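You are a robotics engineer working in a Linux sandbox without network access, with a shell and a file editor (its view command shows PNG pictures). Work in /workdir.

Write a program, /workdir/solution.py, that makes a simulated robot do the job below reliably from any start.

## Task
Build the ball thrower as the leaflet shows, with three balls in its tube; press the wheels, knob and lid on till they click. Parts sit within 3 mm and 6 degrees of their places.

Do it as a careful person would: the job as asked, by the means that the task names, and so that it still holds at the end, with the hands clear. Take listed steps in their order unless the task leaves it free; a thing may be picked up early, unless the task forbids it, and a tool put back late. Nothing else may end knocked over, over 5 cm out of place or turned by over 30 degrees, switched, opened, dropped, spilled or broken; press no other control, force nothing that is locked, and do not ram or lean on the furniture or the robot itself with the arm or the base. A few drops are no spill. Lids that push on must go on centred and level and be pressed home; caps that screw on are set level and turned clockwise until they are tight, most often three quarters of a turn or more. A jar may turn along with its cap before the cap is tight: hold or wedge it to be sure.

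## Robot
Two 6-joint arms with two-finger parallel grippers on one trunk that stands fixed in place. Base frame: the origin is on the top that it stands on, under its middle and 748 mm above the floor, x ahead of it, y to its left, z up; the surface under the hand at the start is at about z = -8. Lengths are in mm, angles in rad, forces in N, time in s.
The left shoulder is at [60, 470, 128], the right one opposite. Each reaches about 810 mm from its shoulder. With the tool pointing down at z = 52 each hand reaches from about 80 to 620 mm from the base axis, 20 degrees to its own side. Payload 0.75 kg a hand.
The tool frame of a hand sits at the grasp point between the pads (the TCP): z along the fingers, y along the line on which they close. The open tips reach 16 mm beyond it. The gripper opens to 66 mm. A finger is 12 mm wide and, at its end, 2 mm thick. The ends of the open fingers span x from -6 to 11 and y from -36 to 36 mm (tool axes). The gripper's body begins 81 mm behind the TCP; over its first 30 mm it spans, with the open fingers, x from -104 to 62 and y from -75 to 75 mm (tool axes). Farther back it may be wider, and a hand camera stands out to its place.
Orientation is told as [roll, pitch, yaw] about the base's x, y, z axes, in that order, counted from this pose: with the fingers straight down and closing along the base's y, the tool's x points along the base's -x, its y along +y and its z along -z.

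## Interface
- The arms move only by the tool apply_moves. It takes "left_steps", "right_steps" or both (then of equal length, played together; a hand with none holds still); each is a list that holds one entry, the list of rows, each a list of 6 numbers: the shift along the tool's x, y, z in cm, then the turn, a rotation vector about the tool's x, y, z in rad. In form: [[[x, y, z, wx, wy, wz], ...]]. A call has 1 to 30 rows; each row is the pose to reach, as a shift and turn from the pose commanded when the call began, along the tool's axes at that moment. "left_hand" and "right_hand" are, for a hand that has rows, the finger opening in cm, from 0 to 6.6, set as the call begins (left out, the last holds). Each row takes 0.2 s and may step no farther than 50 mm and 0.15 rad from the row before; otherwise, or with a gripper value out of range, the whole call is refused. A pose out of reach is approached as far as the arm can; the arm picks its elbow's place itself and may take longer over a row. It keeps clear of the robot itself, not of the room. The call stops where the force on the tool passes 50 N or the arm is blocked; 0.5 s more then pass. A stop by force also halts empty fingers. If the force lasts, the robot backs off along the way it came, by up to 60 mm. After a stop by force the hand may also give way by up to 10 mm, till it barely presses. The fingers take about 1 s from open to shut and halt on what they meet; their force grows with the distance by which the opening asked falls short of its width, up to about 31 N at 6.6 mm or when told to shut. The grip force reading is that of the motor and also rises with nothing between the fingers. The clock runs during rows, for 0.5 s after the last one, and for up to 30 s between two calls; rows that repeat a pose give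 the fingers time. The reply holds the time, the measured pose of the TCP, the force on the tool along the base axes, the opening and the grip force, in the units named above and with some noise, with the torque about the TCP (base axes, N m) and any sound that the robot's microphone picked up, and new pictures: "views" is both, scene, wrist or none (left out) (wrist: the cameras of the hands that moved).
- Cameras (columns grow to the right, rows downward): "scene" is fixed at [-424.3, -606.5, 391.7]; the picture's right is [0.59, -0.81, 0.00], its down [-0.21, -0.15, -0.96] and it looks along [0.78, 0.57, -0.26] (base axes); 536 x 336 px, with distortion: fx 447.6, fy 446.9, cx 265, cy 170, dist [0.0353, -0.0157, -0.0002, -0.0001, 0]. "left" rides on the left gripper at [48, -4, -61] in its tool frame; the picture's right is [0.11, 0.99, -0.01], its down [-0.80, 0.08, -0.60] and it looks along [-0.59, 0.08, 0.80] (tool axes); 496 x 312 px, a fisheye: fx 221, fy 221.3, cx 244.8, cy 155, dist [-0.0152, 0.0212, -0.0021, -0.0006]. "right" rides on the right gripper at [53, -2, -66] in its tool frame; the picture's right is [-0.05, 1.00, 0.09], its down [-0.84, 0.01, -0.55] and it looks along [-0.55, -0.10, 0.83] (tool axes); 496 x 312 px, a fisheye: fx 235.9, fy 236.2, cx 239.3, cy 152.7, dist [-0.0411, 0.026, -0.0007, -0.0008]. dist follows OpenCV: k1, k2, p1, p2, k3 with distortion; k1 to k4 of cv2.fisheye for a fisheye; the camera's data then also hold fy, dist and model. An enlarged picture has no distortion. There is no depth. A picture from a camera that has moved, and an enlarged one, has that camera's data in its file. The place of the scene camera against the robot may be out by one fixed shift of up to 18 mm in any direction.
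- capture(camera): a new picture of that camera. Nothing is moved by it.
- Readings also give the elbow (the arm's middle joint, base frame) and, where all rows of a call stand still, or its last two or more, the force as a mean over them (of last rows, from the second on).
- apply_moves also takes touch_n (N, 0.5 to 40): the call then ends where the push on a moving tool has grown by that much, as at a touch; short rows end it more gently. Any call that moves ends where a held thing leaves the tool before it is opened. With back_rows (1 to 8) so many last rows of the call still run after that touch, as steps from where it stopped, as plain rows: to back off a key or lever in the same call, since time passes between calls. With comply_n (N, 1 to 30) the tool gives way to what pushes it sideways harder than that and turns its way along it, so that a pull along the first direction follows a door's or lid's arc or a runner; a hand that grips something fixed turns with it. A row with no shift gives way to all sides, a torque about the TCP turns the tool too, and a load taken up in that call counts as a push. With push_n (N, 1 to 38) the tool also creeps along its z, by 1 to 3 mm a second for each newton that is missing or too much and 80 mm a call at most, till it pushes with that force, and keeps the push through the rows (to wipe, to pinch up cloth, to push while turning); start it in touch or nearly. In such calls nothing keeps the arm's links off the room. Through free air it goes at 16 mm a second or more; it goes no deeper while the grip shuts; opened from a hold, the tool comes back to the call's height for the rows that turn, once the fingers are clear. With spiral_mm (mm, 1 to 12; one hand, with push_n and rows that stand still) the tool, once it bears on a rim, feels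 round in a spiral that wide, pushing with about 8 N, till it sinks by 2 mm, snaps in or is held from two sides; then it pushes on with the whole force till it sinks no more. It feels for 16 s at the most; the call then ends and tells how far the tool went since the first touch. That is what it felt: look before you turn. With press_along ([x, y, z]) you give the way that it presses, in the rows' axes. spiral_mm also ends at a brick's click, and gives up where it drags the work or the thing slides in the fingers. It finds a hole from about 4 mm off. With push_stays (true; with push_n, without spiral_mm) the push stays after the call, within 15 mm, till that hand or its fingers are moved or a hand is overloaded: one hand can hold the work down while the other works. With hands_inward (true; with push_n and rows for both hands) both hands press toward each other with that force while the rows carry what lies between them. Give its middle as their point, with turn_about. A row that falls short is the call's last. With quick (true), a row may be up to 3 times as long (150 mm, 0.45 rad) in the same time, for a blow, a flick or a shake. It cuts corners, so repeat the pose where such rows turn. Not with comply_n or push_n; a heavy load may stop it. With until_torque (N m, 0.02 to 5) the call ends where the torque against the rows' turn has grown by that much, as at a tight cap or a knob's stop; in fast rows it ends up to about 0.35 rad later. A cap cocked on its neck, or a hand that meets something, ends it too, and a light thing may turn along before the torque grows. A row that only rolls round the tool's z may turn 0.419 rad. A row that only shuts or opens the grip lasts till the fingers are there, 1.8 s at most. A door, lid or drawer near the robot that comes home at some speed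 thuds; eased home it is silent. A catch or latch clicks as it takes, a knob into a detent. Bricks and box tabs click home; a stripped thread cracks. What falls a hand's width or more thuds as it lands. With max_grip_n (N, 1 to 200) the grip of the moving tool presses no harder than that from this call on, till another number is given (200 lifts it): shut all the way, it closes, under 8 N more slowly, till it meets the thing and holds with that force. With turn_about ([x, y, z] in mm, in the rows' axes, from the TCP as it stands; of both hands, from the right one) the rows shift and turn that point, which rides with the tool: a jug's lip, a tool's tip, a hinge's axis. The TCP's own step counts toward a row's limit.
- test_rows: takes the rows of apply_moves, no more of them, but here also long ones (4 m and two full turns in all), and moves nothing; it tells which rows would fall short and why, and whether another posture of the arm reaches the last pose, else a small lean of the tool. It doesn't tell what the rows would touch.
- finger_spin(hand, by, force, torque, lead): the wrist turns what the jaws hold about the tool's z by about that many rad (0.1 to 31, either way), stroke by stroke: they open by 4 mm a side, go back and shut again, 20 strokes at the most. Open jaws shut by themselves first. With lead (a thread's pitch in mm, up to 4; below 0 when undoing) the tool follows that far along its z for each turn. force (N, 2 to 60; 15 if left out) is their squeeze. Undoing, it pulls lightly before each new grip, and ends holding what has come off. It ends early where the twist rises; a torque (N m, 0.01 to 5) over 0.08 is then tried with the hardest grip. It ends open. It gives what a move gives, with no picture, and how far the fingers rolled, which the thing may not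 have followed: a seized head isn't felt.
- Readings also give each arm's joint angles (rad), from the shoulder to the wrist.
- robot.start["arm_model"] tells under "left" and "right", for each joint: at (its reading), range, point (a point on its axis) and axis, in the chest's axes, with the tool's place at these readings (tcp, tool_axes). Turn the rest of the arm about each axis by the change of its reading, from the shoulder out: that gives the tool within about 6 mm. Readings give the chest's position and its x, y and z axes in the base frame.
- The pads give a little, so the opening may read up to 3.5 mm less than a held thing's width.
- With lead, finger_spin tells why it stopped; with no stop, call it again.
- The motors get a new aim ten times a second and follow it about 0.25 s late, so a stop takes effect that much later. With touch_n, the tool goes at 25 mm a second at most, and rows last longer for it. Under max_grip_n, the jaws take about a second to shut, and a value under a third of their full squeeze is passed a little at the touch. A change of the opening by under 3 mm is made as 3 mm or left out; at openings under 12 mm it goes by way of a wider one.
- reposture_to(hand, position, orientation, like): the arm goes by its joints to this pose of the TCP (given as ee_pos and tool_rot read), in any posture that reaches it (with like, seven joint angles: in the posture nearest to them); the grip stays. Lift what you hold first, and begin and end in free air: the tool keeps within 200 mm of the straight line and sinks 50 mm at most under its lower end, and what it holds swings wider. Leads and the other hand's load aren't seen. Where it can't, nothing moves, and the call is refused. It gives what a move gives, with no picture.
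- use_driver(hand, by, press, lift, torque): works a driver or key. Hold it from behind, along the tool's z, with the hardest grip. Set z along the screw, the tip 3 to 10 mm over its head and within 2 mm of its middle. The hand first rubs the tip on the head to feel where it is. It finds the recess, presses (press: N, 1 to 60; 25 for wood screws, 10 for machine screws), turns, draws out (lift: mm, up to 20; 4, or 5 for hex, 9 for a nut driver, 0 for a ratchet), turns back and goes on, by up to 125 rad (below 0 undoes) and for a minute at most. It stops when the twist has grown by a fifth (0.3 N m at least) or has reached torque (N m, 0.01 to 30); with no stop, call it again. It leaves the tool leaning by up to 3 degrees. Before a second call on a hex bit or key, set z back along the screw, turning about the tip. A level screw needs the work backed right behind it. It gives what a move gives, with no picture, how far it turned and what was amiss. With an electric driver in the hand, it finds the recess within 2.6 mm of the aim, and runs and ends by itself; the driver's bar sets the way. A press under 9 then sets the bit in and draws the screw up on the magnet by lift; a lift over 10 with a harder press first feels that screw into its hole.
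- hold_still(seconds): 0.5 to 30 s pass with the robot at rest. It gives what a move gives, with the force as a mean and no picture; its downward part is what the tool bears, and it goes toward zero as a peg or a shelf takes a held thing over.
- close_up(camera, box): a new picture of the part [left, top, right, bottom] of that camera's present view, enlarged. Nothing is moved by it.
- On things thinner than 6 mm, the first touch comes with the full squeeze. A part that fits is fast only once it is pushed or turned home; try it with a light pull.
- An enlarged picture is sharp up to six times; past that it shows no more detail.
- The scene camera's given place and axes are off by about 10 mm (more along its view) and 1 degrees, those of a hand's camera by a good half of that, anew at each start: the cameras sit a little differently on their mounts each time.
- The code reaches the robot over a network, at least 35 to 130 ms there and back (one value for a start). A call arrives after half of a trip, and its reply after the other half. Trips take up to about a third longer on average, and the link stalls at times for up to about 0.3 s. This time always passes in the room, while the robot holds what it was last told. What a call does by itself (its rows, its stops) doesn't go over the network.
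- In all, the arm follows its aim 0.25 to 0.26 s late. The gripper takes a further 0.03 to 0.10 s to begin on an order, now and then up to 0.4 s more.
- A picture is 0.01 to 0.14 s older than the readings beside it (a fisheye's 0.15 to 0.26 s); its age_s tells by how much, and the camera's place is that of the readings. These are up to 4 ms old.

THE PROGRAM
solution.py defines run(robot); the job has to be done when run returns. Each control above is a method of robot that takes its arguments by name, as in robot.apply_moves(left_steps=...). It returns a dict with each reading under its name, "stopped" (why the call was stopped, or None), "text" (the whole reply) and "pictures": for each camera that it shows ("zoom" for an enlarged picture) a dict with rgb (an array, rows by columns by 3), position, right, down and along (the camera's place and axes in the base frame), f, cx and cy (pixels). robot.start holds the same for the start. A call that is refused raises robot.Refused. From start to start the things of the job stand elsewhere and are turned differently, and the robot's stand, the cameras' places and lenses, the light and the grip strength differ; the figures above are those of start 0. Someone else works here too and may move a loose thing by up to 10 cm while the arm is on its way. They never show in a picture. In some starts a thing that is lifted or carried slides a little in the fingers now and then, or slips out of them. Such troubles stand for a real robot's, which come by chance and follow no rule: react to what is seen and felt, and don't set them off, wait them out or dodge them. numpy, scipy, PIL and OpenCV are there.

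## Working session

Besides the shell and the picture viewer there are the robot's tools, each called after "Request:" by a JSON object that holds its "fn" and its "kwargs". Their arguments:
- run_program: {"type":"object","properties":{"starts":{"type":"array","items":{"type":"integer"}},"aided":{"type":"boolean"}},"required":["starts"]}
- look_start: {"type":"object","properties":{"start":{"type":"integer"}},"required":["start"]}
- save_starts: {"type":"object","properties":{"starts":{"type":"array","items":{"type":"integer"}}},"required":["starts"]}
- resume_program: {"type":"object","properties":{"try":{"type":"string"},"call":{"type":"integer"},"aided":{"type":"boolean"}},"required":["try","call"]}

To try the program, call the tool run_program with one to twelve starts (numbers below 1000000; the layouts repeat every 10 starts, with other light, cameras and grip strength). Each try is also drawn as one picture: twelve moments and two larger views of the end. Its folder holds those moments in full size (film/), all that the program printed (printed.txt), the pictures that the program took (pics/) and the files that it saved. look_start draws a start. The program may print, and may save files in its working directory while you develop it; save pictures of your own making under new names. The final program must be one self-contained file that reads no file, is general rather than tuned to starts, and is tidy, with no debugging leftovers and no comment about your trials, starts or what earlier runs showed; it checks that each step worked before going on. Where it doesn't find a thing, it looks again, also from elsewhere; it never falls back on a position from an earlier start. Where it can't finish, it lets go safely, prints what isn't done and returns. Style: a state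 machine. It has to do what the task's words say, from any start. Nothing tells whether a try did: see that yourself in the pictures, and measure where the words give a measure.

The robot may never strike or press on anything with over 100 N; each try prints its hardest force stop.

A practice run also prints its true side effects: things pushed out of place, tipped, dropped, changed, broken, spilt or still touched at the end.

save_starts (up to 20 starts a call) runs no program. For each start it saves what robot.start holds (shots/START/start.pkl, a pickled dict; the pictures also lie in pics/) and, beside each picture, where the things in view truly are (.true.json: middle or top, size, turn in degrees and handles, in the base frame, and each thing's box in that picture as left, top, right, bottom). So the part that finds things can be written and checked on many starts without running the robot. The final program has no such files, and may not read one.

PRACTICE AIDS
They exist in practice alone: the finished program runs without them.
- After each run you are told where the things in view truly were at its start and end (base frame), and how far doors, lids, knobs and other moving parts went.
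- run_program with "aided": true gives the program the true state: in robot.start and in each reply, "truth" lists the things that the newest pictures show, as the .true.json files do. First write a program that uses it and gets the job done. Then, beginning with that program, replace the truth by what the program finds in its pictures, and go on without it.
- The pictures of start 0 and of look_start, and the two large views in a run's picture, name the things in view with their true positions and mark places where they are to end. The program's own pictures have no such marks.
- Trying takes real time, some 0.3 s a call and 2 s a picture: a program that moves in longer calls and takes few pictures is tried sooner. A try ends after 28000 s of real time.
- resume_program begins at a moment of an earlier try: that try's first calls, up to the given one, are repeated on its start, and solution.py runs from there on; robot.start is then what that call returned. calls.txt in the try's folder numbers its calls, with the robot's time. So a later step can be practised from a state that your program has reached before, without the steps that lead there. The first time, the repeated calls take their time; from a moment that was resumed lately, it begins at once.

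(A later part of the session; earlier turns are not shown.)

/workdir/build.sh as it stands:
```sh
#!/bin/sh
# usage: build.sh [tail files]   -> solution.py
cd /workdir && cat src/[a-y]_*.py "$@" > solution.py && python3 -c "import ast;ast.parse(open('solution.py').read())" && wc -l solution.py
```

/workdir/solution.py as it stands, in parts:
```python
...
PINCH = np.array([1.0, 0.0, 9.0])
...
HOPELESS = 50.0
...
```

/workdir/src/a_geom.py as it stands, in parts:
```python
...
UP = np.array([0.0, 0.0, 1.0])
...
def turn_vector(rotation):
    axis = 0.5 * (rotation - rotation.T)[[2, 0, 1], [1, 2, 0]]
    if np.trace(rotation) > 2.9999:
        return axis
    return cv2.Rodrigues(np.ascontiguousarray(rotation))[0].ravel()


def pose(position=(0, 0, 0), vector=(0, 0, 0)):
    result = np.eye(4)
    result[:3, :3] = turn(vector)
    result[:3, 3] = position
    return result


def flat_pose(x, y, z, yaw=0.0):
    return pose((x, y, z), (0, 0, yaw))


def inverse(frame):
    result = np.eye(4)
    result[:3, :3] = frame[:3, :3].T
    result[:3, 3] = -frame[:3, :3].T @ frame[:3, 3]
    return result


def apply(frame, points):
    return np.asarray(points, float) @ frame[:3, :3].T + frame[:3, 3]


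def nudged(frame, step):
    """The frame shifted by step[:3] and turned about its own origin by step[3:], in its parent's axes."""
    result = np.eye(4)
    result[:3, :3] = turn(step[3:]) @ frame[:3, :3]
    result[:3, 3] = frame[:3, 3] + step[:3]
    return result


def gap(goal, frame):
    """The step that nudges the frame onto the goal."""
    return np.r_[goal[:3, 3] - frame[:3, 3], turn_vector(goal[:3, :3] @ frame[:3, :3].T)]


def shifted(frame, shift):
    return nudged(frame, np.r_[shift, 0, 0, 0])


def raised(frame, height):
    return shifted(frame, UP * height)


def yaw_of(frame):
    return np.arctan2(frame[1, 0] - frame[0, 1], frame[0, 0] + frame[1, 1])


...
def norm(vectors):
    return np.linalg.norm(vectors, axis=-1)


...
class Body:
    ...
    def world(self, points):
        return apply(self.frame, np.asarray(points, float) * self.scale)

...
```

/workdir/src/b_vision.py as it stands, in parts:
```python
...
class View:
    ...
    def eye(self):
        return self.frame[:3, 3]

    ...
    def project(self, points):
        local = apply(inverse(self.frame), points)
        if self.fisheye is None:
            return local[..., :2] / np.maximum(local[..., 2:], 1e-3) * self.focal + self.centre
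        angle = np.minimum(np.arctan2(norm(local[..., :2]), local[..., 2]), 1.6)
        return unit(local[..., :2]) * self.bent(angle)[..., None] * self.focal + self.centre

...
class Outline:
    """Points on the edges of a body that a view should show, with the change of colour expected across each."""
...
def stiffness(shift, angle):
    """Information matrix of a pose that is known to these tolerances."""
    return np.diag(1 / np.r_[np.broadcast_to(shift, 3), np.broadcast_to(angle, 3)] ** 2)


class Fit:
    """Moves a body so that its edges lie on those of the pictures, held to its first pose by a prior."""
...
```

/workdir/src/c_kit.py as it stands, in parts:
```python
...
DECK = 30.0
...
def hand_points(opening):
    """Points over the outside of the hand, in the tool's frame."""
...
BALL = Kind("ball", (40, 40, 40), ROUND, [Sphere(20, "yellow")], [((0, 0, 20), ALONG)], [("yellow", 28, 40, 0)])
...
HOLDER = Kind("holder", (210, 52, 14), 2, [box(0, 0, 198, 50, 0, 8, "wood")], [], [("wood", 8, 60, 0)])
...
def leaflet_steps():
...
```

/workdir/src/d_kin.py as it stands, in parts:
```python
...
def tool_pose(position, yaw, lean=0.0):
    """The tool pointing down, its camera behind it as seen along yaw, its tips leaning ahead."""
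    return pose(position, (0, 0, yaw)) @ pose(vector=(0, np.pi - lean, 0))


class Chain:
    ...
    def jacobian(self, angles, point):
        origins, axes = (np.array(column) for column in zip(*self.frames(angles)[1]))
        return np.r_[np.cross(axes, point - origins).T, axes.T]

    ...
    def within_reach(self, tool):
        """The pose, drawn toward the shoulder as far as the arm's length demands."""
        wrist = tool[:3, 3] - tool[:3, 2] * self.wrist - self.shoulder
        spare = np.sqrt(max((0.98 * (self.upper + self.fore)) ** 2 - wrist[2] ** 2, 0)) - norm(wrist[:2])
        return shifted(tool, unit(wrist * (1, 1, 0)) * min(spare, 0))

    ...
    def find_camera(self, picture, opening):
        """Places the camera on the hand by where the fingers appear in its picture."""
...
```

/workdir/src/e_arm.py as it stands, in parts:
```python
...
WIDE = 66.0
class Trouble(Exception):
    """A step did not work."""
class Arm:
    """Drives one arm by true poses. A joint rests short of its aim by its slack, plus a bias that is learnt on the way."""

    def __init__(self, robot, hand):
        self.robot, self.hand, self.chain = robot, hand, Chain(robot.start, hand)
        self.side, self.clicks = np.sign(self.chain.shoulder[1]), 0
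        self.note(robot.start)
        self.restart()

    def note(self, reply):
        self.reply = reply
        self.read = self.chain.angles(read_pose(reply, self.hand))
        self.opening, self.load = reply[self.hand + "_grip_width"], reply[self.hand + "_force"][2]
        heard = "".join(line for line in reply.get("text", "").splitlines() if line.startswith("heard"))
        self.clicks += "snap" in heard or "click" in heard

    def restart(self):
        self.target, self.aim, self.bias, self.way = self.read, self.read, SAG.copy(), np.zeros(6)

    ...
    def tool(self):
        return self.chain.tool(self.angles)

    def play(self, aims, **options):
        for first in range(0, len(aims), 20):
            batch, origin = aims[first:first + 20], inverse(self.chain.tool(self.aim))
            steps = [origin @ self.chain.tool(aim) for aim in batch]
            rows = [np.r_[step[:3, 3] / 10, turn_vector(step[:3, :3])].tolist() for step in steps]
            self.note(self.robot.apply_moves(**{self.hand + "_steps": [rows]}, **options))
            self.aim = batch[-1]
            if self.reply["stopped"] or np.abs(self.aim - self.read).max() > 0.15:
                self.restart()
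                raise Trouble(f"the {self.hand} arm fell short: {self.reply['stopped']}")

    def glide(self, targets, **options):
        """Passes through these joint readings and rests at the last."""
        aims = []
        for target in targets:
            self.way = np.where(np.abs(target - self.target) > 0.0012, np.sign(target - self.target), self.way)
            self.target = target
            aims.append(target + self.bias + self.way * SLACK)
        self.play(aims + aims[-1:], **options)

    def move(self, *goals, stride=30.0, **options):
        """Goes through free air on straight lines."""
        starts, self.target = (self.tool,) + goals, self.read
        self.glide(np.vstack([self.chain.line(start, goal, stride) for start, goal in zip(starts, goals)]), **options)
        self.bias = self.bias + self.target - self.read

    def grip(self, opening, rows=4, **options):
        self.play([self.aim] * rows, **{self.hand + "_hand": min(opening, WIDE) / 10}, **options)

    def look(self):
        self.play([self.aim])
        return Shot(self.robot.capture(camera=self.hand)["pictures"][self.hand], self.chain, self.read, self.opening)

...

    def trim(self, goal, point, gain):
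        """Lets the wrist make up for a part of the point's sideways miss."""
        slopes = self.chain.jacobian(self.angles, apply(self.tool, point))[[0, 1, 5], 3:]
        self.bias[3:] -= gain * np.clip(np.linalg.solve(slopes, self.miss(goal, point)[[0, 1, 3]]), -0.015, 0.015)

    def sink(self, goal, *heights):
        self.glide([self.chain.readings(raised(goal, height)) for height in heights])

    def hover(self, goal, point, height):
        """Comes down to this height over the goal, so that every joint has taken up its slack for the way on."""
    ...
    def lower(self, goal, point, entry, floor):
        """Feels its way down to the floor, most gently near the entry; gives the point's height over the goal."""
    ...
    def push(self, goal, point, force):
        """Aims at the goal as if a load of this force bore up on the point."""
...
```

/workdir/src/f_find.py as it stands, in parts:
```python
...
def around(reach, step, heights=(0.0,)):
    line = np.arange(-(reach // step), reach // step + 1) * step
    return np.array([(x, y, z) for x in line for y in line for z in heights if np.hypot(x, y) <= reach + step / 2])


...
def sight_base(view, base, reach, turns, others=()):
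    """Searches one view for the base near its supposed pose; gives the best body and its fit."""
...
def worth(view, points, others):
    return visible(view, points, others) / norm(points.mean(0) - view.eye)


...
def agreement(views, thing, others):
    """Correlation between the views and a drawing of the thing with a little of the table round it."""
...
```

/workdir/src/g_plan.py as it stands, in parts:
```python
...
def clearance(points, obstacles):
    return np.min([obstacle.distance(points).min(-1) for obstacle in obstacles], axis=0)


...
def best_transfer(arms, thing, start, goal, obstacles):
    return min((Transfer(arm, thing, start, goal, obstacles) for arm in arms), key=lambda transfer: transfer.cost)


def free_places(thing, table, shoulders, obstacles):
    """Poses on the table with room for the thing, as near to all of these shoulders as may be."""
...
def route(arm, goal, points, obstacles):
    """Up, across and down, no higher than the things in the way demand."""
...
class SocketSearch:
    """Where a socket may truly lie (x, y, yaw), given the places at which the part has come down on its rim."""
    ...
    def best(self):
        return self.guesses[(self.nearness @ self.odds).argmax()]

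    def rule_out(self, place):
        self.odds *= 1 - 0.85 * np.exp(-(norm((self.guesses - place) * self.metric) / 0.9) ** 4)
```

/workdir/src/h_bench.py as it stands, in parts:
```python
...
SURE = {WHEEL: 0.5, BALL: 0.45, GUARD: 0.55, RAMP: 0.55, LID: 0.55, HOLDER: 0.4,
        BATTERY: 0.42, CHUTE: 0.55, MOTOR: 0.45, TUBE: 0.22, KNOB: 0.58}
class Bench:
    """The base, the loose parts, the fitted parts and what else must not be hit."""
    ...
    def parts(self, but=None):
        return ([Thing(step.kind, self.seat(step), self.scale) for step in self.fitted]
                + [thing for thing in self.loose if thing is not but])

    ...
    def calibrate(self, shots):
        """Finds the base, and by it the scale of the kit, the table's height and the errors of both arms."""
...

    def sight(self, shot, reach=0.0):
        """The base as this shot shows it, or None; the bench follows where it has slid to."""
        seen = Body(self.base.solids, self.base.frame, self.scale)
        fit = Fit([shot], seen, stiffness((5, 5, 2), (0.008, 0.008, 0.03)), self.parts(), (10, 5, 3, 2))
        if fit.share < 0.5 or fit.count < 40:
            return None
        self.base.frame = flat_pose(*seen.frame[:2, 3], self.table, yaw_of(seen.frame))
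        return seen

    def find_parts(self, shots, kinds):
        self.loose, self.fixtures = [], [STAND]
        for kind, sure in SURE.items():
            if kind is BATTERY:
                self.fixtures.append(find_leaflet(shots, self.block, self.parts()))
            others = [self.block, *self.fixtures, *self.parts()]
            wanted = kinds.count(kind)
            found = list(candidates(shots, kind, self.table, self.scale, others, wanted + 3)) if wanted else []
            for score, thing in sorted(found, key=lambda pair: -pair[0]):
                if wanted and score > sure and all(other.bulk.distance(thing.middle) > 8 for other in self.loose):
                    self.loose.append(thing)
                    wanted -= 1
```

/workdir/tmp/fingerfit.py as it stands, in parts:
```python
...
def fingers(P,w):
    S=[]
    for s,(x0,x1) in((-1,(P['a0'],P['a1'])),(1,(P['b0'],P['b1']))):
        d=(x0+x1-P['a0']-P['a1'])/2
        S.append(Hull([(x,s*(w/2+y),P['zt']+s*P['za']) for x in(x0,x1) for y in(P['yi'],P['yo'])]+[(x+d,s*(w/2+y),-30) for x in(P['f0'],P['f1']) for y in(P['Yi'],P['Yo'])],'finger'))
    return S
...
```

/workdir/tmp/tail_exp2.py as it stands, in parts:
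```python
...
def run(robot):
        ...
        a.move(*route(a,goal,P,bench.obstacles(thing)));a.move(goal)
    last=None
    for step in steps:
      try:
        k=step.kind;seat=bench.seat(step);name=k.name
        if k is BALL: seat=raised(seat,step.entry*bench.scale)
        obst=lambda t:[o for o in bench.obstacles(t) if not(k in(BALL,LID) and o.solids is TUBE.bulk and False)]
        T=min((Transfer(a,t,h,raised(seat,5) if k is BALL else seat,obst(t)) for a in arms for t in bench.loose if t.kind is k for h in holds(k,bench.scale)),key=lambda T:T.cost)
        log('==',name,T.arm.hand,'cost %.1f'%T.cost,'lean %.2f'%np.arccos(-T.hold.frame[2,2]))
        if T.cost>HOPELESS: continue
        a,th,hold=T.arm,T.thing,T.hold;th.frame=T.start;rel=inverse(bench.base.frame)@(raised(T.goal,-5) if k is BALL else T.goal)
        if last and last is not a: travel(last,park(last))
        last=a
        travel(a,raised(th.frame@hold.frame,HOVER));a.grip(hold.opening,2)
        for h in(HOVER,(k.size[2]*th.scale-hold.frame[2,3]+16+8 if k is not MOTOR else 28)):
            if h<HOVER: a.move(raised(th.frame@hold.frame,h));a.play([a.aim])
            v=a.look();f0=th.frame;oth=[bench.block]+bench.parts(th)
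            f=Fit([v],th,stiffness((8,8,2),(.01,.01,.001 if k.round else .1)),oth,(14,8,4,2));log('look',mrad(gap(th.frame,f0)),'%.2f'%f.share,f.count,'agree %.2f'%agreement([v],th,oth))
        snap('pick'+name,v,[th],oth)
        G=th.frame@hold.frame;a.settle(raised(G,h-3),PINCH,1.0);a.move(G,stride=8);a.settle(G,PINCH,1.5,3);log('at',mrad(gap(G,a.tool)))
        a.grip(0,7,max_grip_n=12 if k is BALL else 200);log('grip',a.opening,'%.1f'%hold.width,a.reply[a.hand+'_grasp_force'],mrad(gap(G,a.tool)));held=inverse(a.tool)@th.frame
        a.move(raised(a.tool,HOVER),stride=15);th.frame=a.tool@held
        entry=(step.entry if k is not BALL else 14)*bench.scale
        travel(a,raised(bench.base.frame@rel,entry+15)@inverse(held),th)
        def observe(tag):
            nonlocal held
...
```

```bash
cd /workdir && python3 - <<'E'
s=open('/workdir/src/e_arm.py').read()
a=s.index('    def play(');b=s.index('    def glide(')
s=s[:a]+'''    def play(self, aims, **options):
        path = [self.aim]
        for aim in aims:
            step = gap(self.chain.tool(aim), self.chain.tool(path[-1]))
            path += list(np.linspace(path[-1], aim, int(max(norm(step[:3]) / 42, norm(step[3:]) / 0.12)) + 2)[1:])
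        for first in range(1, len(path), 20):
            batch, origin = path[first:first + 20], inverse(self.chain.tool(self.aim))
            steps = [origin @ self.chain.tool(aim) for aim in batch]
            rows = [np.r_[step[:3, 3] / 10, turn_vector(step[:3, :3])].tolist() for step in steps]
            self.note(self.robot.apply_moves(**{self.hand + "_steps": [rows]}, **options))
            self.aim = batch[-1]
            if self.reply["stopped"] or np.abs(self.aim - self.read).max() > 0.2:
                self.restart()
                raise Trouble(f"the {self.hand} arm fell short: {self.reply['stopped']}")

'''+s[b:]
a=s.index('    def trim(');b=s.index('    def sink(')
s=s[:a]+'''    def trim(self, point, miss):
        """Lets the wrist make up for this sideways miss of the point."""
        slopes = self.chain.jacobian(self.angles, apply(self.tool, point))[[0, 1, 5], 3:]
        self.bias[3:] -= np.clip(np.linalg.solve(slopes, miss[[0, 1, 3]]), -0.01, 0.01)

'''+s[b:]
open('/workdir/src/e_arm.py','w').write(s)
s=open('/workdir/src/h_bench.py').read()
s=s.replace("def sight(self, shot, reach=0.0)","def sight(self, shot)")
s=s.replace('''    def find_parts(self''','''    def relocate(self, shots):
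        """Finds the base again, also if it has been moved."""
        frame, deck = self.base.frame, self.base.world(around(120, 20, (DECK,)))
        for shot in sorted(shots, key=lambda shot: -worth(shot, deck, ()))[:4]:
            seen, _ = sight_base(shot, self.base, 120, np.arange(-6, 7) * 0.12)
            self.base.frame = flat_pose(*seen.frame[:2, 3], self.table, yaw_of(seen.frame))
            if self.sight(shot):
                return True
            self.base.frame = frame
        return False

    def find_parts(self''')
open('/workdir/src/h_bench.py','w').write(s)
E
cat > src/i_job.py <<'E'
# ---------------------------------------------------------------- the job, as a state machine

VIEWPOINTS = [(300, 470, -1.57), (170, 370, -0.8), (420, 370, -1.9), (290, 300, -1.3), (130, 230, -0.35),
              (380, 210, -2.1), (170, 90, -0.5), (300, 130, -1.4), (250, 60, 0.1)]
PATIENCE = 6


class Job:
    """Each state is a method that gives the next state, or raises Trouble."""

    def __init__(self, robot):
        self.robot = robot
        self.arms = [Arm(robot, hand) for hand in ("left", "right")]
        self.bench = Bench([arm.chain for arm in self.arms])
        self.todo, self.calibrated, self.rounds, self.setbacks = leaflet_steps(), False, 0, 0
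        self.arm = self.thing = self.hold = self.held = self.place = self.turned = self.clicks = None

    def run(self):
        state = self.survey
        while state:
            try:
                state = state()
            except (Trouble, self.robot.Refused) as trouble:
                print("Trouble:", trouble)
                self.setbacks += 1
                state = self.recover if self.setbacks < PATIENCE + 3 else None
        print("Not done: " + ", ".join(step.kind.name for step in self.todo) if self.todo else "The ball thrower is built.")

    # ---- helpers

    @property
    def step(self):
        return self.todo[0]

    def travel(self, arm, goal):
        points, load = hand_points(arm.opening), self.thing if arm is self.arm and self.held is not None else None
        if load:
            points = np.r_[points, apply(self.held, load.skin)]
        arm.move(*route(arm, goal, points, self.bench.obstacles(but=load)))

    def park(self, arm):
        goal = tool_pose((300, arm.side * 470, 250), -arm.side * np.pi / 2)
        if norm(gap(goal, arm.tool) * (1, 1, 1, 100, 100, 100)) > 30:
            self.travel(arm, goal)

    def viewpoints(self, arm):
        """Poses to look over the table from, other ones in each round and always well above the things."""
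        aside = 40 * min(self.rounds, 1) * np.array([np.cos(2.4 * self.rounds), np.sin(2.4 * self.rounds)])
        for x, y, yaw in VIEWPOINTS:
            goal = tool_pose((x + aside[0], arm.side * (y + aside[1]), 250 if y > 150 else 215), arm.side * (yaw + aside[0] / 100))
            while clearance(apply(goal, hand_points(WIDE)), self.bench.obstacles()) < 35 and goal[2, 3] < 340:
                goal = raised(goal, 20)
            if goal[2, 3] < 340:
                yield arm.chain.within_reach(goal)

    def inspect_load(self):
        """Looks at how the thing sits in the fingers."""
        arm, thing = self.arm, self.thing
        shot = arm.look()
        if abs(arm.opening + 2 - self.hold.width) > 5:
            raise Trouble(f"the {thing.kind.name} is not in the fingers")
        thing.frame, axes = arm.tool @ self.held, np.kron(np.eye(2), arm.tool[:3, :3])
        prior = axes @ stiffness((3, 1, 2), (0.005, 0.015, 0.001 if thing.kind.round else 0.015)) @ axes.T
        Fit([shot], thing, prior, [self.bench.base, *self.bench.parts(but=thing)], (12, 6, 3, 2))
        self.held = inverse(arm.tool) @ thing.frame
        return shot

    def sight_seat(self):
        """Where the held part has to go, as its own hand's camera sees it."""
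        base = self.bench.sight(self.inspect_load())
        if not base:
            raise Trouble("the base is not where it was")
        seat = raised(base.frame @ pose(self.step.seat * base.scale) @ self.turned, self.step.fall * base.scale)
        return flat_pose(*seat[:3, 3], yaw_of(self.thing.frame if self.thing.kind.round else seat))

    def work_down(self, goal, point, above):
        """Eases a part that has entered its socket down to its seat, with a little wiggling where it sticks."""
        for attempt in range(14):
            if above < 1.5:
                break
            wiggle = min(attempt, 3) * np.array([0.8 * np.cos(2.4 * attempt), 0.8 * np.sin(2.4 * attempt), 0, 0, 0, 0.006 * (-1) ** attempt])
            self.arm.sink(nudged(goal, wiggle), above - 5)
            above = self.arm.miss(goal, point)[2]
        return above

    def let_go(self):
        arm, thing = self.arm, self.thing
        arm.move(arm.tool)
        thing.frame, self.held = arm.tool @ self.held, None
        arm.grip(self.hold.opening)
        arm.move(raised(arm.tool, self.finger_depth() + 12), stride=8)

    def finger_depth(self):
        thing = self.thing
        return apply(thing.frame, thing.skin)[:, 2].max() - apply(thing.frame @ self.hold.frame, TIPS)[2]

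    # ---- states

    def survey(self):
        bench, shots = self.bench, []
        for arm in self.arms:
            self.park(arm)
            arm.grip(WIDE)
        for arm in self.arms:
            if not self.calibrated:
                arm.chain.find_camera(self.robot.capture(camera=arm.hand)["pictures"][arm.hand], arm.opening)
            for goal in self.viewpoints(arm):
                self.travel(arm, goal)
                shots.append(arm.look())
            self.park(arm)
        self.rounds += 1
        if not (bench.relocate(shots) if self.calibrated else bench.calibrate(shots)):
            raise Trouble("the base was not found")
        self.calibrated = True
        bench.find_parts(shots, [HOLDER] + [step.kind for step in self.todo])
        return self.choose

    def choose(self):
        if not self.todo:
            return self.finish
        bench, step, plans = self.bench, self.step, []
        seat = raised(bench.seat(step), step.fall * bench.scale)
        things = [thing for thing in bench.loose if thing.kind is step.kind]
        if not things:
            raise Trouble(f"no {step.kind.name} was found")
        for thing in things:
            direct = best_transfer(self.arms, thing, thing.frame, seat, bench.obstacles(but=thing))
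            plans.append((direct.cost, direct, None))
        for thing in things if min(plan[0] for plan in plans) > 7 else ():
            obstacles = bench.obstacles(but=thing)
            for place in free_places(thing, bench.table, [chain.shoulder for chain in bench.chains], obstacles):
                first = best_transfer(self.arms, thing, thing.frame, place, obstacles)
                if first.cost < HOPELESS:
                    plans.append((4 + first.cost + best_transfer(self.arms, thing, place, seat, obstacles).cost, first, first.goal))
        cost, transfer, self.place = min(plans, key=lambda plan: plan[0])
        if cost > HOPELESS:
            raise Trouble(f"there is no way to bring the {step.kind.name} to its place")
        self.arm, self.thing, self.hold, self.turned = transfer.arm, transfer.thing, transfer.hold, inverse(seat) @ transfer.goal
        self.thing.frame = transfer.start
        return self.approach

    def approach(self):
        arm, thing, kind = self.arm, self.thing, self.thing.kind
        others = [self.bench.block, *self.bench.parts(but=thing)]
        self.park(next(other for other in self.arms if other is not arm))
        self.travel(arm, raised(thing.frame @ self.hold.frame, self.finger_depth() + 45))
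        arm.grip(self.hold.opening, 2)
        for look in range(4):
            shot, before = arm.look(), thing.middle
            Fit([shot], thing, stiffness((8, 8, 1.5), (0.005, 0.005, 0.001 if kind.round else 0.1)), others, (14, 8, 4, 2))
            if agreement([shot], thing, others) < SURE[kind]:
                break
            if look and norm(thing.middle - before) < 2.5:
                return self.grasp
            arm.move(raised(thing.frame @ self.hold.frame, self.finger_depth() + 14))
        raise Trouble(f"the {kind.name} is not where it was")

    def grasp(self):
        arm, thing = self.arm, self.thing
        goal, depth = thing.frame @ self.hold.frame, self.finger_depth()
        arm.hover(goal, PINCH, depth + 4)
        if arm.lower(goal, PINCH, depth, 0) > 4 and arm.lower(goal, PINCH, arm.miss(goal, PINCH)[2] - 6, 0) > 4:
            raise Trouble(f"the fingers did not get round the {thing.kind.name}")
        arm.grip(0, 7, max_grip_n=12 if thing.kind is BALL else 200)
        askew = gap(inverse(thing.frame @ self.hold.frame) @ arm.tool, np.eye(4)) * (1, 0, 1, 0, 1, 0)
        self.held, self.clicks = inverse(self.hold.frame @ pose(askew[:3], askew[3:])), arm.clicks
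        arm.move(raised(arm.tool, 30), stride=12)
        self.inspect_load()
        return self.seat if self.place is None else self.set_down

    def set_down(self):
        arm, goal = self.arm, self.place @ inverse(self.held)
        self.travel(arm, raised(goal, 30))
        self.inspect_load()
        goal, point = self.place @ inverse(self.held), self.held[:3, 3]
        arm.hover(goal, point, 8)
        arm.lower(goal, point, 4, -4)
        self.let_go()
        return self.choose

    def seat(self):
        arm, step, bench = self.arm, self.step, self.bench
        entry = step.entry * bench.scale
        self.travel(arm, raised(bench.seat(step) @ self.turned, step.fall * bench.scale + entry + 30) @ inverse(self.held))
        seat, search = self.sight_seat(), SocketSearch(step.kind, arm.tool)
        for _ in range(6):
            arm.move(raised(seat, entry + 12) @ inverse(self.held))
            seat = self.sight_seat()
            for peck in range(6):
                x, y, yaw = search.best()
                goal, point = nudged(seat, np.array([x, y, 0, 0, 0, yaw])) @ inverse(self.held), self.held[:3, 3]
                if peck:
                    arm.sink(goal, entry + 12, entry + 8, entry + 4)
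                else:
                    arm.hover(goal, point, entry + 4)
                above = arm.lower(goal, point, entry, 0 if step.fall else -3)
                if above < entry - 3.5 and self.work_down(goal, point, above) < 3 + step.clicks * 3:
                    self.let_go()
                    return self.press if step.clicks else self.check
                search.rule_out(arm.miss(seat @ inverse(self.held), point)[[0, 1, 3]])
                miss = arm.miss(goal, point)
                arm.sink(goal, entry + 4, entry + 12)
                arm.trim(point, 0.5 * miss)
        raise Trouble(f"the {step.kind.name} does not go in")

    def press(self):
        arm, kind = self.arm, self.step.kind
        if arm.clicks == self.clicks:
            arm.grip(0.45 * self.hold.width)
            goal = shifted(arm.tool, self.thing.world(UP * kind.size[2]) - apply(arm.tool, TIPS))
            arm.hover(goal, TIPS, 6)
            arm.lower(goal, TIPS, 2, -3)
            touch = arm.tool
            for force in range(10, 62, 5):
                arm.push(touch, TIPS, force)
                if arm.clicks > self.clicks or arm.load > 39:
                    break
            arm.push(touch, TIPS, 0)
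        if arm.clicks == self.clicks:
            raise Trouble(f"the {kind.name} did not click")
        return self.check

    def check(self):
        arm, thing, step, bench = self.arm, self.thing, self.step, self.bench
        arm.move(raised(thing.frame @ self.hold.frame, self.finger_depth() + 25), **{arm.hand + "_hand": WIDE / 10})
        thing.frame = bench.seat(step) @ self.turned
        shot, others = arm.look(), [bench.base, *bench.parts(but=thing)]
        base = bench.sight(shot) or bench.base
        thing.frame = seat = base.frame @ pose(step.seat * base.scale) @ self.turned
        Fit([shot], thing, stiffness((4, 4, 2), (0.02, 0.02, 0.001 if step.kind.round else 0.05)), others, (10, 5, 3, 2))
        off = norm(thing.middle - apply(seat, UP * step.kind.size[2] * base.scale / 2))
        if not step.clicks and (agreement([shot], thing, others) < 0.6 * SURE[step.kind] or off > (8 if step.fall else 3.5)):
            raise Trouble(f"the {step.kind.name} does not sit in its place")
        bench.loose.remove(thing)
        bench.fitted.append(self.todo.pop(0))
        self.setbacks = 0
        return self.choose

    def recover(self):
        arm = self.arm
        if arm:
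            if self.held is not None:
                self.held = None
                arm.grip(self.hold.opening)
            arm.move(arm.chain.within_reach(raised(arm.tool, 60)), stride=15)
        return self.survey if self.setbacks < PATIENCE else self.finish

    def finish(self):
        for arm in self.arms:
            self.park(arm)


def run(robot):
    Job(robot).run()
E
cat > tmp/tail_log.py <<'E'


# ======== development only: logging ========
import pickle,time,traceback
np.set_printoptions(precision=1,suppress=True,linewidth=250)
LOGF=open('log.txt','w');DEV=dict(n=0,job=None,truth={},shots=[],pic=0,state='',fit=None,snaps=[])
def fmt(x):
    if isinstance(x,np.ndarray): return '['+' '.join(fmt(float(v)) for v in x.ravel())+']'
    if isinstance(x,float): return ('%.1f'%x).replace('0.','.') if abs(x)<1 else '%.1f'%x if abs(x)<20 else '%.0f'%x
    return str(x)
def log(*a): print(DEV['n'],*map(fmt,a),file=LOGF,flush=True)
def mrad(g): return np.r_[g[:3],g[3:]*1000]
def snap(name,view,bodies,others=()):
    z=2;im=cv2.resize(np.clip(view.rgb,0,255).astype(np.uint8)[:,:,::-1],None,fx=z,fy=z,interpolation=cv2.INTER_CUBIC)
    for b in bodies:
        o=Outline(view,b,[x for x in list(bodies)+list(others) if x is not b],4)
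        for p,e in zip((view.project(b.world(o.local))+.5)*z-.5,o.either): cv2.circle(im,(int(p[0]*16),int(p[1]*16)),12,(255,0,255) if e else (0,255,255),-1,cv2.LINE_AA,4)
    cv2.imwrite(f'd{view.n:04d}_{name}.jpg',im,[1,85])
class Spy:
    def __init__(s,r): s.r=r;s.start=r.start;s.Refused=r.Refused
    def __getattr__(s,name):
        def f(**k):
            r=getattr(s.r,name)(**k);DEV['n']+=1;DEV['last']=r
            txt=[l for l in r['text'].split('\n') if l and not l.startswith(('left_','right_','t:','chest','left j','right j'))]
            if txt and name=='apply_moves': log('  TEXT',DEV['state'],txt)
            for t in r.get('truth') or []:
                if 'leaflet' in t['name']: continue
                old=DEV['truth'].setdefault(t['name'],[]);c=np.array(t['centre']);j=DEV['job']
                if j and j.held is not None and j.thing.kind.name in t['name'].split()[-1:]+['battery'*('battery' in t['name'])]:
                    d=c-apply(j.arm.tool@j.held,UP*j.thing.kind.size[2]/2*j.thing.scale)
                    if norm(d)<25: DEV['heldtruth']=(j.arm.tool[:3,:3].T@d,t['tilt']);continue
                if not any(norm(c-o)<6 for o in old):
                    if len(old)>={'wheel motor':2,'green throwing wheel':2,'yellow practice ball':3}.get(t['name'],1) and DEV['state'] not in('check',): log('  MOVED',t['name'],c,'tilt',t['tilt'],'from',min(old,key=lambda o:norm(c-o)))
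                    old.append(c)
            return r
        return f
def wrap_(cls,name,after=None,before=None):
    old=getattr(cls,name)
    def new(s,*a,**k):
        if before: before(s,*a,**k)
        r=old(s,*a,**k)
        if after: after(s,r,*a,**k)
        return r
    setattr(cls,name,new)
def _look(s,r):
    j=DEV['job'];r.n=DEV['n'];p=dict(DEV['last']['pictures'][s.hand]);p['rgb']=None
    DEV['shots'].append(dict(n=r.n,hand=s.hand,pic=p,read=r.read,opening=s.opening,truth=DEV['last'].get('truth'),state=DEV['state'],offsets=s.chain.offsets,mount=s.chain.mount,round=j.rounds,
        base=j.bench.base.frame,scale=j.bench.scale,done=len(j.bench.fitted),loose=[(t.kind.name,t.frame,t is j.thing) for t in j.bench.loose],held=j.held))
wrap_(Arm,'look',_look)
wrap_(Arm,'lower',lambda s,r,g,p,e,f:log('  lower',s.miss(g,p)*(1,1,1,1000),'entry',float(e),'F',float(s.load)))
wrap_(Arm,'push',lambda s,r,g,p,f:log('  push',f,s.miss(g,p)[:3],np.array(s.reply[s.hand+'_force'])) if f>=25 else None)
wrap_(Job,'work_down',lambda s,r,g,p,a:log('  work',float(a),'->',s.arm.miss(g,p)[:3],np.array(s.arm.reply[s.arm.hand+'_force'])) if a>=1.5 else None)
wrap_(SocketSearch,'best',lambda s,r:DEV.update(guess=r))
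wrap_(Job,'sight_seat',lambda s,r:DEV.update(seat=r))
def _letgo(s):
    if DEV['state']=='seat': g=gap(s.arm.tool@s.held,DEV['seat']);R=s.arm.tool[:3,:3].T;B=s.bench.base.frame[:3,:3].T;log(' SEATED',s.thing.kind.name,'tool',R@g[:3],'base',B@g[:3],g[3:]*1000)
wrap_(Job,'let_go',before=_letgo)
def _fit0(s,views,body,*a,**k): s.f0=body.frame
def _fit(s,r,views,body,prior,others=(),*a,**k):
    if DEV['state']=='survey' or len(views)!=1 or DEV.get('quiet'): return
    R=views[0].fingers[0].frame[:3,:3].T;g=gap(body.frame,s.f0);name=body.kind.name if isinstance(body,Thing) else 'base'
    log('  fit',name,R@g[:3],R@g[3:]*1000,'%.2f'%s.share,s.count,'agree %.2f'%agreement(views,body,others) if name!='base' else '',*(DEV.pop('heldtruth',())))
    if name!='base': snap(DEV['state']+'_'+name,views[0],[body],others)
wrap_(Fit,'__init__',_fit,_fit0)
def _enter(name):
    def f(s,*a): DEV['state']=name
    return f
for _n in('survey','choose','approach','grasp','set_down','seat','press','check','recover','finish'): wrap_(Job,_n,before=_enter(_n))
wrap_(Job,'survey',lambda s,r:log('SURVEY %.3f'%s.bench.scale,s.bench.base.frame[:3,3],*[t.kind.name+fmt(t.middle) for t in s.bench.loose]))
wrap_(Job,'choose',lambda s,r:log('==',s.thing.kind.name,s.arm.hand,'relay '+fmt(s.place[:3,3]) if s.place is not None else '','lean %.2f'%np.arccos(-s.hold.frame[2,2]),'t',time.time()-DEV['t0']) if s.todo else None)
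_print=print
def print(*a,**k):
    _print(*a,**k)
    if 'file' not in k: log('PRINT',DEV['state'],*a)
def run(robot):
    DEV['t0']=time.time();DEV['job']=Job(Spy(robot))
    try: DEV['job'].run()
    finally:
        st={k:v for k,v in robot.start.items()};pickle.dump((DEV['shots'],st),open('log.pkl','wb'));log('END',time.time()-DEV['t0'])
E
./build.sh tmp/tail_log.py
```

```text
1548 solution.py
```

Request:
{"fn": "run_program", "kwargs": {"starts": [20,21,23,28], "aided": true}}

```text
start 20: the program ran to its end; ended at 910 s after 465 calls; force stops 0; side effects: none; picture: runs/012_start20/film.png
truly, at the start (base frame, mm): thrower base middle [305.0, 43.0, 60.0], turned -91.0 degrees; white ball chute middle [82.0, 229.0, 13.0], turned -42.0 degrees; wheel motor middle [155.0, -180.0, 24.0], turned -113.0 degrees; wheel motor middle [172.0, -280.0, 24.0], turned -99.0 degrees; orange ramp middle [189.0, 434.0, 21.0], turned 17.0 degrees; red wheel guard middle [493.0, -216.0, 39.0], turned -19.0 degrees; battery pack middle [387.0, -252.0, 20.0], turned -168.0 degrees; clear feed tube middle [263.0, 400.0, 62.0], turned -96.0 degrees; yellow practice ball middle [414.0, 379.0, 22.0], turned 27.0 degrees; yellow practice ball middle [405.0, 338.0, 24.0], turned 119.0 degrees; yellow practice ball middle [382.0, 274.0, 24.0], turned -115.0 degrees; green throwing wheel middle [273.0, -229.0, 2.0], turned -109.0 degrees; green throwing wheel middle [392.0, -186.0, 2.0], turned -106.0 degrees; white speed knob middle [171.0, 237.0, 3.0], turned -53.0 degrees; blue tube lid middle [247.0, 286.0, 2.0], turned -75.0 degrees; leaflet middle [563.0, 123.0, 117.0], turned -96.0 degrees
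truly, at the end (base frame, mm): thrower base middle [305.0, 43.0, 60.0], turned -91.0 degrees; white ball chute middle [305.0, 32.0, 45.0], turned -91.0 degrees; wheel motor middle [155.0, -180.0, 24.0], turned -113.0 degrees; wheel motor middle [172.0, -280.0, 24.0], turned -99.0 degrees; orange ramp middle [189.0, 434.0, 21.0], turned 17.0 degrees; red wheel guard middle [493.0, -216.0, 39.0], turned -19.0 degrees; battery pack middle [387.0, -252.0, 20.0], turned -168.0 degrees; clear feed tube middle [263.0, 400.0, 62.0], turned -96.0 degrees; yellow practice ball middle [414.0, 379.0, 22.0], turned 27.0 degrees; yellow practice ball middle [405.0, 338.0, 24.0], turned 119.0 degrees; yellow practice ball middle [382.0, 274.0, 24.0], turned -115.0 degrees; green throwing wheel middle [273.0, -229.0, 2.0], turned -109.0 degrees; green throwing wheel middle [392.0, -186.0, 2.0], turned -106.0 degrees; white speed knob middle [171.0, 237.0, 3.0], turned -53.0 degrees; blue tube lid middle [247.0, 286.0, 2.0], turned -75.0 degrees; ball holder middle [405.0, 338.0, -1.0], turned -110.0 degrees
Trouble: the chute does not sit in its place
Trouble: no chute was found
Trouble: no chute was found
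Trouble: no chute was found
Trouble: no chute was found
Trouble: no chute was found
Not done: chute, motor, motor, wheel, wheel, ramp, guard, knob, battery, tube, ball, ball, ball, lid

start 21: the program ran to its end; ended at 895 s after 474 calls; force stops 0; side effects: none; picture: runs/012_start21/film.png
truly, at the start (base frame, mm): thrower base middle [342.0, 44.0, 62.0], turned -88.0 degrees; white ball chute middle [174.0, 281.0, 16.0], turned -94.0 degrees; wheel motor middle [184.0, -56.0, 27.0], turned -82.0 degrees; wheel motor middle [199.0, -125.0, 27.0], turned -107.0 degrees; orange ramp middle [458.0, -252.0, 24.0], turned -96.0 degrees; red wheel guard middle [543.0, -209.0, 42.0], turned -2.0 degrees; battery pack middle [96.0, 317.0, 23.0], turned -64.0 degrees; clear feed tube middle [261.0, 419.0, 64.0], turned -107.0 degrees; yellow practice ball middle [386.0, 379.0, 28.0], turned -98.0 degrees; yellow practice ball middle [376.0, 310.0, 28.0], turned -101.0 degrees; yellow practice ball middle [367.0, 241.0, 28.0], turned 136.0 degrees; green throwing wheel middle [316.0, -179.0, 5.0], turned -124.0 degrees; green throwing wheel middle [390.0, -149.0, 5.0], turned -76.0 degrees; white speed knob middle [280.0, 263.0, 6.0], turned -99.0 degrees; blue tube lid middle [285.0, 329.0, 6.0], turned -93.0 degrees; ball holder middle [376.0, 310.0, 3.0], turned -98.0 degrees
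truly, at the end (base frame, mm): thrower base middle [342.0, 44.0, 62.0], turned -88.0 degrees; white ball chute middle [342.0, 34.0, 48.0], turned -88.0 degrees; wheel motor middle [184.0, -56.0, 27.0], turned -82.0 degrees; wheel motor middle [199.0, -125.0, 27.0], turned -107.0 degrees; orange ramp middle [458.0, -252.0, 24.0], turned -96.0 degrees; red wheel guard middle [543.0, -209.0, 42.0], turned -2.0 degrees; battery pack middle [96.0, 317.0, 23.0], turned -64.0 degrees; clear feed tube middle [261.0, 419.0, 64.0], turned -107.0 degrees; yellow practice ball middle [376.0, 310.0, 28.0], turned -101.0 degrees; yellow practice ball middle [367.0, 241.0, 28.0], turned 136.0 degrees; green throwing wheel middle [316.0, -179.0, 5.0], turned -124.0 degrees; green throwing wheel middle [390.0, -149.0, 5.0], turned -76.0 degrees; white speed knob middle [280.0, 263.0, 6.0], turned -99.0 degrees; blue tube lid middle [285.0, 329.0, 6.0], turned -93.0 degrees; ball holder middle [376.0, 310.0, 3.0], turned -98.0 degrees; leaflet middle [566.0, 166.0, 135.0], turned -85.0 degrees
Trouble: the chute does not sit in its place
Trouble: no chute was found
Trouble: no chute was found
Trouble: no chute was found
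Trouble: no chute was found
Trouble: no chute was found
Not done: chute, motor, motor, wheel, wheel, ramp, guard, knob, battery, tube, ball, ball, ball, lid

start 23: the program ran to its end; ended at 900 s after 470 calls; force stops 0; side effects: none; picture: runs/012_start23/film.png
truly, at the start (base frame, mm): thrower base middle [292.0, 4.0, 53.0], turned -108.0 degrees; white ball chute middle [88.0, 235.0, 13.0], turned -44.0 degrees; wheel motor middle [91.0, -49.0, 23.0], turned -69.0 degrees; wheel motor middle [111.0, -222.0, 23.0], turned -111.0 degrees; orange ramp middle [373.0, -265.0, 20.0], turned -76.0 degrees; red wheel guard middle [436.0, -295.0, 35.0], turned -2.0 degrees; battery pack middle [112.0, 345.0, 19.0], turned -118.0 degrees; clear feed tube middle [200.0, 370.0, 55.0], turned -98.0 degrees; yellow practice ball middle [382.0, 368.0, 24.0], turned 24.0 degrees; yellow practice ball middle [363.0, 301.0, 24.0], turned 94.0 degrees; yellow practice ball middle [344.0, 234.0, 24.0], turned 176.0 degrees; green throwing wheel middle [205.0, -190.0, 3.0], turned -121.0 degrees; green throwing wheel middle [287.0, -228.0, 3.0], turned -139.0 degrees; white speed knob middle [211.0, 221.0, 4.0], turned -48.0 degrees; blue tube lid middle [244.0, 302.0, 3.0], turned -77.0 degrees; ball holder middle [363.0, 301.0, 2.0], turned -106.0 degrees
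truly, at the end (base frame, mm): thrower base middle [292.0, 4.0, 53.0], turned -108.0 degrees; white ball chute middle [289.0, -4.0, 41.0], turned 72.0 degrees; wheel motor middle [91.0, -49.0, 23.0], turned -69.0 degrees; wheel motor middle [111.0, -222.0, 23.0], turned -111.0 degrees; orange ramp middle [373.0, -265.0, 20.0], turned -76.0 degrees; red wheel guard middle [436.0, -295.0, 35.0], turned -2.0 degrees; battery pack middle [112.0, 345.0, 19.0], turned -118.0 degrees; clear feed tube middle [200.0, 370.0, 55.0], turned -98.0 degrees; yellow practice ball middle [382.0, 368.0, 24.0], turned 24.0 degrees; yellow practice ball middle [363.0, 301.0, 24.0], turned 94.0 degrees; yellow practice ball middle [344.0, 234.0, 24.0], turned 176.0 degrees; green throwing wheel middle [205.0, -190.0, 3.0], turned -121.0 degrees; green throwing wheel middle [287.0, -228.0, 3.0], turned -139.0 degrees; white speed knob middle [211.0, 221.0, 4.0], turned -48.0 degrees; blue tube lid middle [244.0, 302.0, 3.0], turned -77.0 degrees; ball holder middle [363.0, 301.0, 2.0], turned -106.0 degrees
Trouble: the chute does not sit in its place
Trouble: there is no way to bring the chute to its place
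Trouble: no chute was found
Trouble: no chute was found
Trouble: no chute was found
Trouble: there is no way to bring the chute to its place
Not done: chute, motor, motor, wheel, wheel, ramp, guard, knob, battery, tube, ball, ball, ball, lid

start 28: the program ran to its end; ended at 993 s after 525 calls; force stops 0; side effects: none; picture: runs/012_start28/film.png
truly, at the start (base frame, mm): thrower base middle [270.0, 40.0, 61.0], turned -97.0 degrees; white ball chute middle [282.0, 327.0, 15.0], turned -86.0 degrees; wheel motor middle [163.0, -167.0, 26.0], turned -112.0 degrees; wheel motor middle [328.0, -238.0, 26.0], turned -120.0 degrees; orange ramp middle [202.0, -246.0, 23.0], turned 79.0 degrees; red wheel guard middle [444.0, -228.0, 40.0], turned 2.0 degrees; battery pack middle [146.0, 275.0, 22.0], turned -94.0 degrees; clear feed tube middle [378.0, 395.0, 63.0], turned -104.0 degrees; yellow practice ball middle [468.0, 332.0, 25.0], turned -120.0 degrees; yellow practice ball middle [463.0, 259.0, 25.0], turned -94.0 degrees; yellow practice ball middle [457.0, 186.0, 25.0], turned -94.0 degrees; green throwing wheel middle [249.0, -146.0, 5.0], turned -84.0 degrees; green throwing wheel middle [382.0, -176.0, 5.0], turned -91.0 degrees; white speed knob middle [368.0, 235.0, 6.0], turned -125.0 degrees; blue tube lid middle [354.0, 308.0, 5.0], turned -90.0 degrees; ball holder middle [463.0, 259.0, 1.0], turned -94.0 degrees
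truly, at the end (base frame, mm): thrower base middle [270.0, 40.0, 61.0], turned -97.0 degrees; white ball chute middle [269.0, 29.0, 47.0], turned 84.0 degrees; wheel motor middle [163.0, -167.0, 26.0], turned -112.0 degrees; wheel motor middle [328.0, -238.0, 26.0], turned -120.0 degrees; orange ramp middle [202.0, -246.0, 23.0], turned 79.0 degrees; red wheel guard middle [444.0, -228.0, 40.0], turned 2.0 degrees; battery pack middle [146.0, 275.0, 22.0], turned -94.0 degrees; clear feed tube middle [378.0, 395.0, 63.0], turned -104.0 degrees; yellow practice ball middle [468.0, 332.0, 25.0], turned -120.0 degrees; yellow practice ball middle [463.0, 259.0, 25.0], turned -94.0 degrees; yellow practice ball middle [457.0, 186.0, 25.0], turned -94.0 degrees; green throwing wheel middle [249.0, -146.0, 5.0], turned -84.0 degrees; green throwing wheel middle [382.0, -176.0, 5.0], turned -91.0 degrees; white speed knob middle [368.0, 235.0, 6.0], turned -125.0 degrees; blue tube lid middle [354.0, 308.0, 5.0], turned -90.0 degrees; ball holder middle [463.0, 259.0, 1.0], turned -94.0 degrees
Trouble: the chute does not sit in its place
Trouble: no chute was found
Trouble: no chute was found
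Trouble: no chute was found
Trouble: no chute was found
Trouble: no chute was found
Not done: chute, motor, motor, wheel, wheel, ramp, guard, knob, battery, tube, ball, ball, ball, lid
```

```bash
cd /workdir && cat runs/012_start21/log.txt | cut -c1-420 | head -30; for s in 20 23 28; do grep -E 'lower|SEATED|work' runs/012_start$s/log.txt; grep -B1 'not sit' runs/012_start$s/log.txt; done; for s in 20 21 23 28; do grep SURVEY runs/012_start$s/log.txt | sed -E 's/\[[^]]*\]//g' ; done; tail -1 runs/012_start21/log.txt
```

```text
72 SURVEY 1.048 [340 46 -3.2] wheel[313 -178 5.9] wheel[387 -147 6.0] ball[366 242 28] ball[376 311 27] ball[386 381 28] guard[540 -208 42] ramp[455 -251 24] lid[284 331 5.0] holder[577 -636 3.9] battery[95 320 22] chute[174 284 17.0] motor[182 -54 29] motor[197 -122 29] tube[261 421 64] knob[279 265 6.8]
72 == chute left  lean 0.12 t 149
76   fit chute [-.1 -1.0 -1.2] [1.5 -.0 4.9] 0.87 119 agree 0.85
79   fit chute [-.2 -.3 .2] [2.7 .9 -.3] 0.87 133 agree 0.81
94   lower [-.3 -.7 .7 7.5] entry 24 F 1.9
96   MOVED white ball chute [174 281 47] tilt 0 from [174 281 16.0]
98   fit chute [-.4 -.3 .1] [1.6 -4.8 6.6] 0.86 169 agree 0.41 [-1.6 2.0 1.2] 0
99   MOVED white ball chute [343 36 83] tilt 1 from [174 281 47]
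101   fit chute [.2 -.0 -.1] [1.4 .3 .7] 0.96 190 agree 0.20 [-1.0 2.7 1.2] 1
101   fit base [-.6 -.4 .1] [-4.6 -1.9 .8] 0.93 137 
104   fit chute [-.0 -.1 -.0] [1.9 -.9 -.0] 0.96 189 agree 0.25 [-.6 2.9 .8] 0
104   fit base [-.0 -.2 .2] [-4.8 -3.5 -2.4] 0.92 136 
115   lower [2.1 -.8 9.6 7.9] entry 8.4 F 10.3
120   lower [-.3 -.8 8.8 -2.8] entry 8.4 F -.3
127   lower [-.5 -1.0 1.7 -2.1] entry 8.4 F 1.2
128   work 1.7 -> [-.3 -.6 1.4] [.6 .0 -.5]
128  SEATED chute tool [.1 -.2 -1.4] base [.1 -.2 1.4] [-3.1 .8 -1.5]
130   MOVED white ball chute [342 34 48] tilt 0 from [343 36 83]
134   fit base [.1 .1 -.0] [-.5 -1.9 2.6] 0.86 254  [-.9 2.9 1.5] 0
134   fit chute [.8 -1.2 -1.2] [19.2 -.7 2.4] 0.95 139 agree -0.01
134 PRINT check Trouble: the chute does not sit in its place
202 SURVEY 1.048 [340 46 -3.2] wheel[313 -177 6.9] wheel[386 -147 7.1] ball[366 242 28] ball[376 312 29] ball[385 381 28] guard[539 -208 42] ramp[454 -251 25] lid[284 331 5.2] battery[96 320 23] motor[182 -54 30] motor[197 -122 30] tube[261 422 64] knob[280 265 6.5]
202 PRINT choose Trouble: no chute was found
270 SURVEY 1.048 [340 45 -3.2] wheel[313 -178 6.5] wheel[387 -147 6.5] ball[366 242 28] ball[376 312 28] ball[386 381 28] guard[540 -207 41] ramp[454 -251 24] lid[284 331 6.1] battery[96 320 23] motor[182 -53 29] motor[197 -122 29] tube[262 421 64] knob[280 265 6.9]
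270 PRINT choose Trouble: no chute was found
338 SURVEY 1.048 [340 47 -3.2] wheel[313 -178 6.3] wheel[387 -147 6.3] ball[366 243 28] ball[376 312 27] ball[386 381 28] guard[540 -208 41] ramp[455 -251 24] lid[284 332 6.2] battery[96 320 23] motor[182 -54 28] motor[197 -122 29] tube[261 423 64] knob[279 266 6.8]
338 PRINT choose Trouble: no chute was found
404 SURVEY 1.048 [340 46 -3.2] wheel[313 -177 6.2] wheel[386 -146 5.7] ball[366 243 29] ball[375 312 28] ball[385 381 29] guard[539 -208 41] ramp[454 -250 24] lid[284 331 5.5] battery[96 320 23] motor[182 -53 29] motor[197 -122 29] tube[261 421 65] knob[280 265 7.3]
404 PRINT choose Trouble: no chute was found
472 SURVEY 1.048 [340 46 -3.2] wheel[314 -178 5.8] wheel[387 -147 5.9] ball[367 243 27] ball[376 312 28] ball[386 381 28] guard[540 -208 41] ramp[455 -251 24] lid[284 332 6.1] battery[95 319 22] motor[181 -54 28] motor[197 -123 29] tube[261 422 64] knob[280 265 6.1]
95   lower [-.3 -.1 1.1 4.2] entry 25 F 1.6
119   lower [.3 -1.2 .8 -4.5] entry 8.5 F .8
119  SEATED chute tool [-1.0 .4 -.9] base [1.1 .4 .8] [-2.4 -3.2 -5.0]
125   fit chute [-.2 -.1 -.9] [13.8 -3.0 4.3] 0.99 146 agree -0.02
125 PRINT check Trouble: the chute does not sit in its place
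94   lower [1.0 .1 .3 2.4] entry 22 F 1.5
116   lower [.3 -.9 8.7 -3.3] entry 7.4 F 10.7
123   lower [.2 -.5 1.3 3.7] entry 7.4 F 3.5
123  SEATED chute tool [.2 -.2 -1.3] base [.2 .2 1.3] [-2.3 -1.0 4.6]
129   fit chute [.3 .2 -1.7] [-4.4 .9 -7.2] 0.81 126 agree -0.00
129 PRINT check Trouble: the chute does not sit in its place
94   lower [.2 -.4 .5 4.0] entry 24 F 1.6
117   lower [.4 -1.4 7.1 -2.4] entry 8.3 F 6.2
123   lower [.8 1.1 4.9 -1.6] entry 8.3 F 15.1
129   lower [.8 .9 4.8 .3] entry 8.3 F 15.2
143   work 4.8 -> [1.0 1.2 4.4] [-5.9 8.5 8.6]
149   lower [.7 .1 4.9 7.0] entry 8.3 F 15.8
155   lower [.9 .1 4.9 6.0] entry 8.3 F 16.2
161   lower [.9 .8 4.8 .8] entry 8.3 F 15.5
177   lower [1.6 -.2 1.3 -3.5] entry 8.3 F 6.9
177  SEATED chute tool [.2 -1.0 -1.3] base [.3 1.0 1.3] [-.2 1.5 -4.5]
183   fit chute [.6 .3 -1.4] [-6.6 -3.9 -4.7] 0.99 147 agree -0.01
183 PRINT check Trouble: the chute does not sit in its place
72 SURVEY 1.066  wheel wheel ball ball ball guard ramp lid battery chute motor motor tube knob
193 SURVEY 1.066  wheel wheel ball ball ball guard ramp lid battery motor motor tube knob
261 SURVEY 1.066  wheel wheel ball ball ball guard ramp lid battery motor motor tube knob
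329 SURVEY 1.066  wheel wheel ball ball ball guard ramp lid battery motor motor tube knob
395 SURVEY 1.066  wheel wheel ball ball ball guard ramp lid battery motor motor tube knob
463 SURVEY 1.066  wheel wheel ball ball ball guard ramp lid battery motor motor tube knob
72 SURVEY 1.048  wheel wheel ball ball ball guard ramp lid holder battery chute motor motor tube knob
202 SURVEY 1.048  wheel wheel ball ball ball guard ramp lid battery motor motor tube knob
270 SURVEY 1.048  wheel wheel ball ball ball guard ramp lid battery motor motor tube knob
338 SURVEY 1.048  wheel wheel ball ball ball guard ramp lid battery motor motor tube knob
404 SURVEY 1.048  wheel wheel ball ball ball guard ramp lid battery motor motor tube knob
472 SURVEY 1.048  wheel wheel ball ball ball guard ramp lid battery motor motor tube knob
72 SURVEY 0.924  wheel wheel ball ball ball guard ramp lid chute motor motor tube knob
198 SURVEY 0.924  wheel wheel ball ball ball guard ramp lid chute motor motor tube knob
266 SURVEY 0.924  wheel wheel ball ball ball guard ramp lid motor motor tube knob
334 SURVEY 0.924  wheel wheel ball ball ball guard ramp lid motor motor tube knob
400 SURVEY 0.924  wheel wheel ball ball ball guard ramp lid holder motor motor tube knob
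468 SURVEY 0.924  wheel wheel ball ball ball guard ramp lid battery chute motor motor tube knob
72 SURVEY 1.034  wheel wheel ball ball ball guard ramp lid battery chute motor motor tube knob
253 SURVEY 1.034  wheel wheel ball ball ball guard ramp lid battery motor motor tube knob
321 SURVEY 1.034  wheel wheel ball ball ball guard ramp lid battery motor motor tube knob
389 SURVEY 1.034  wheel wheel ball ball ball guard ramp lid battery motor motor tube knob
455 SURVEY 1.034  wheel wheel ball ball ball guard ramp lid battery motor motor tube knob
523 SURVEY 1.034  wheel wheel ball ball ball guard ramp lid holder battery motor motor tube knob
474 END 836
```

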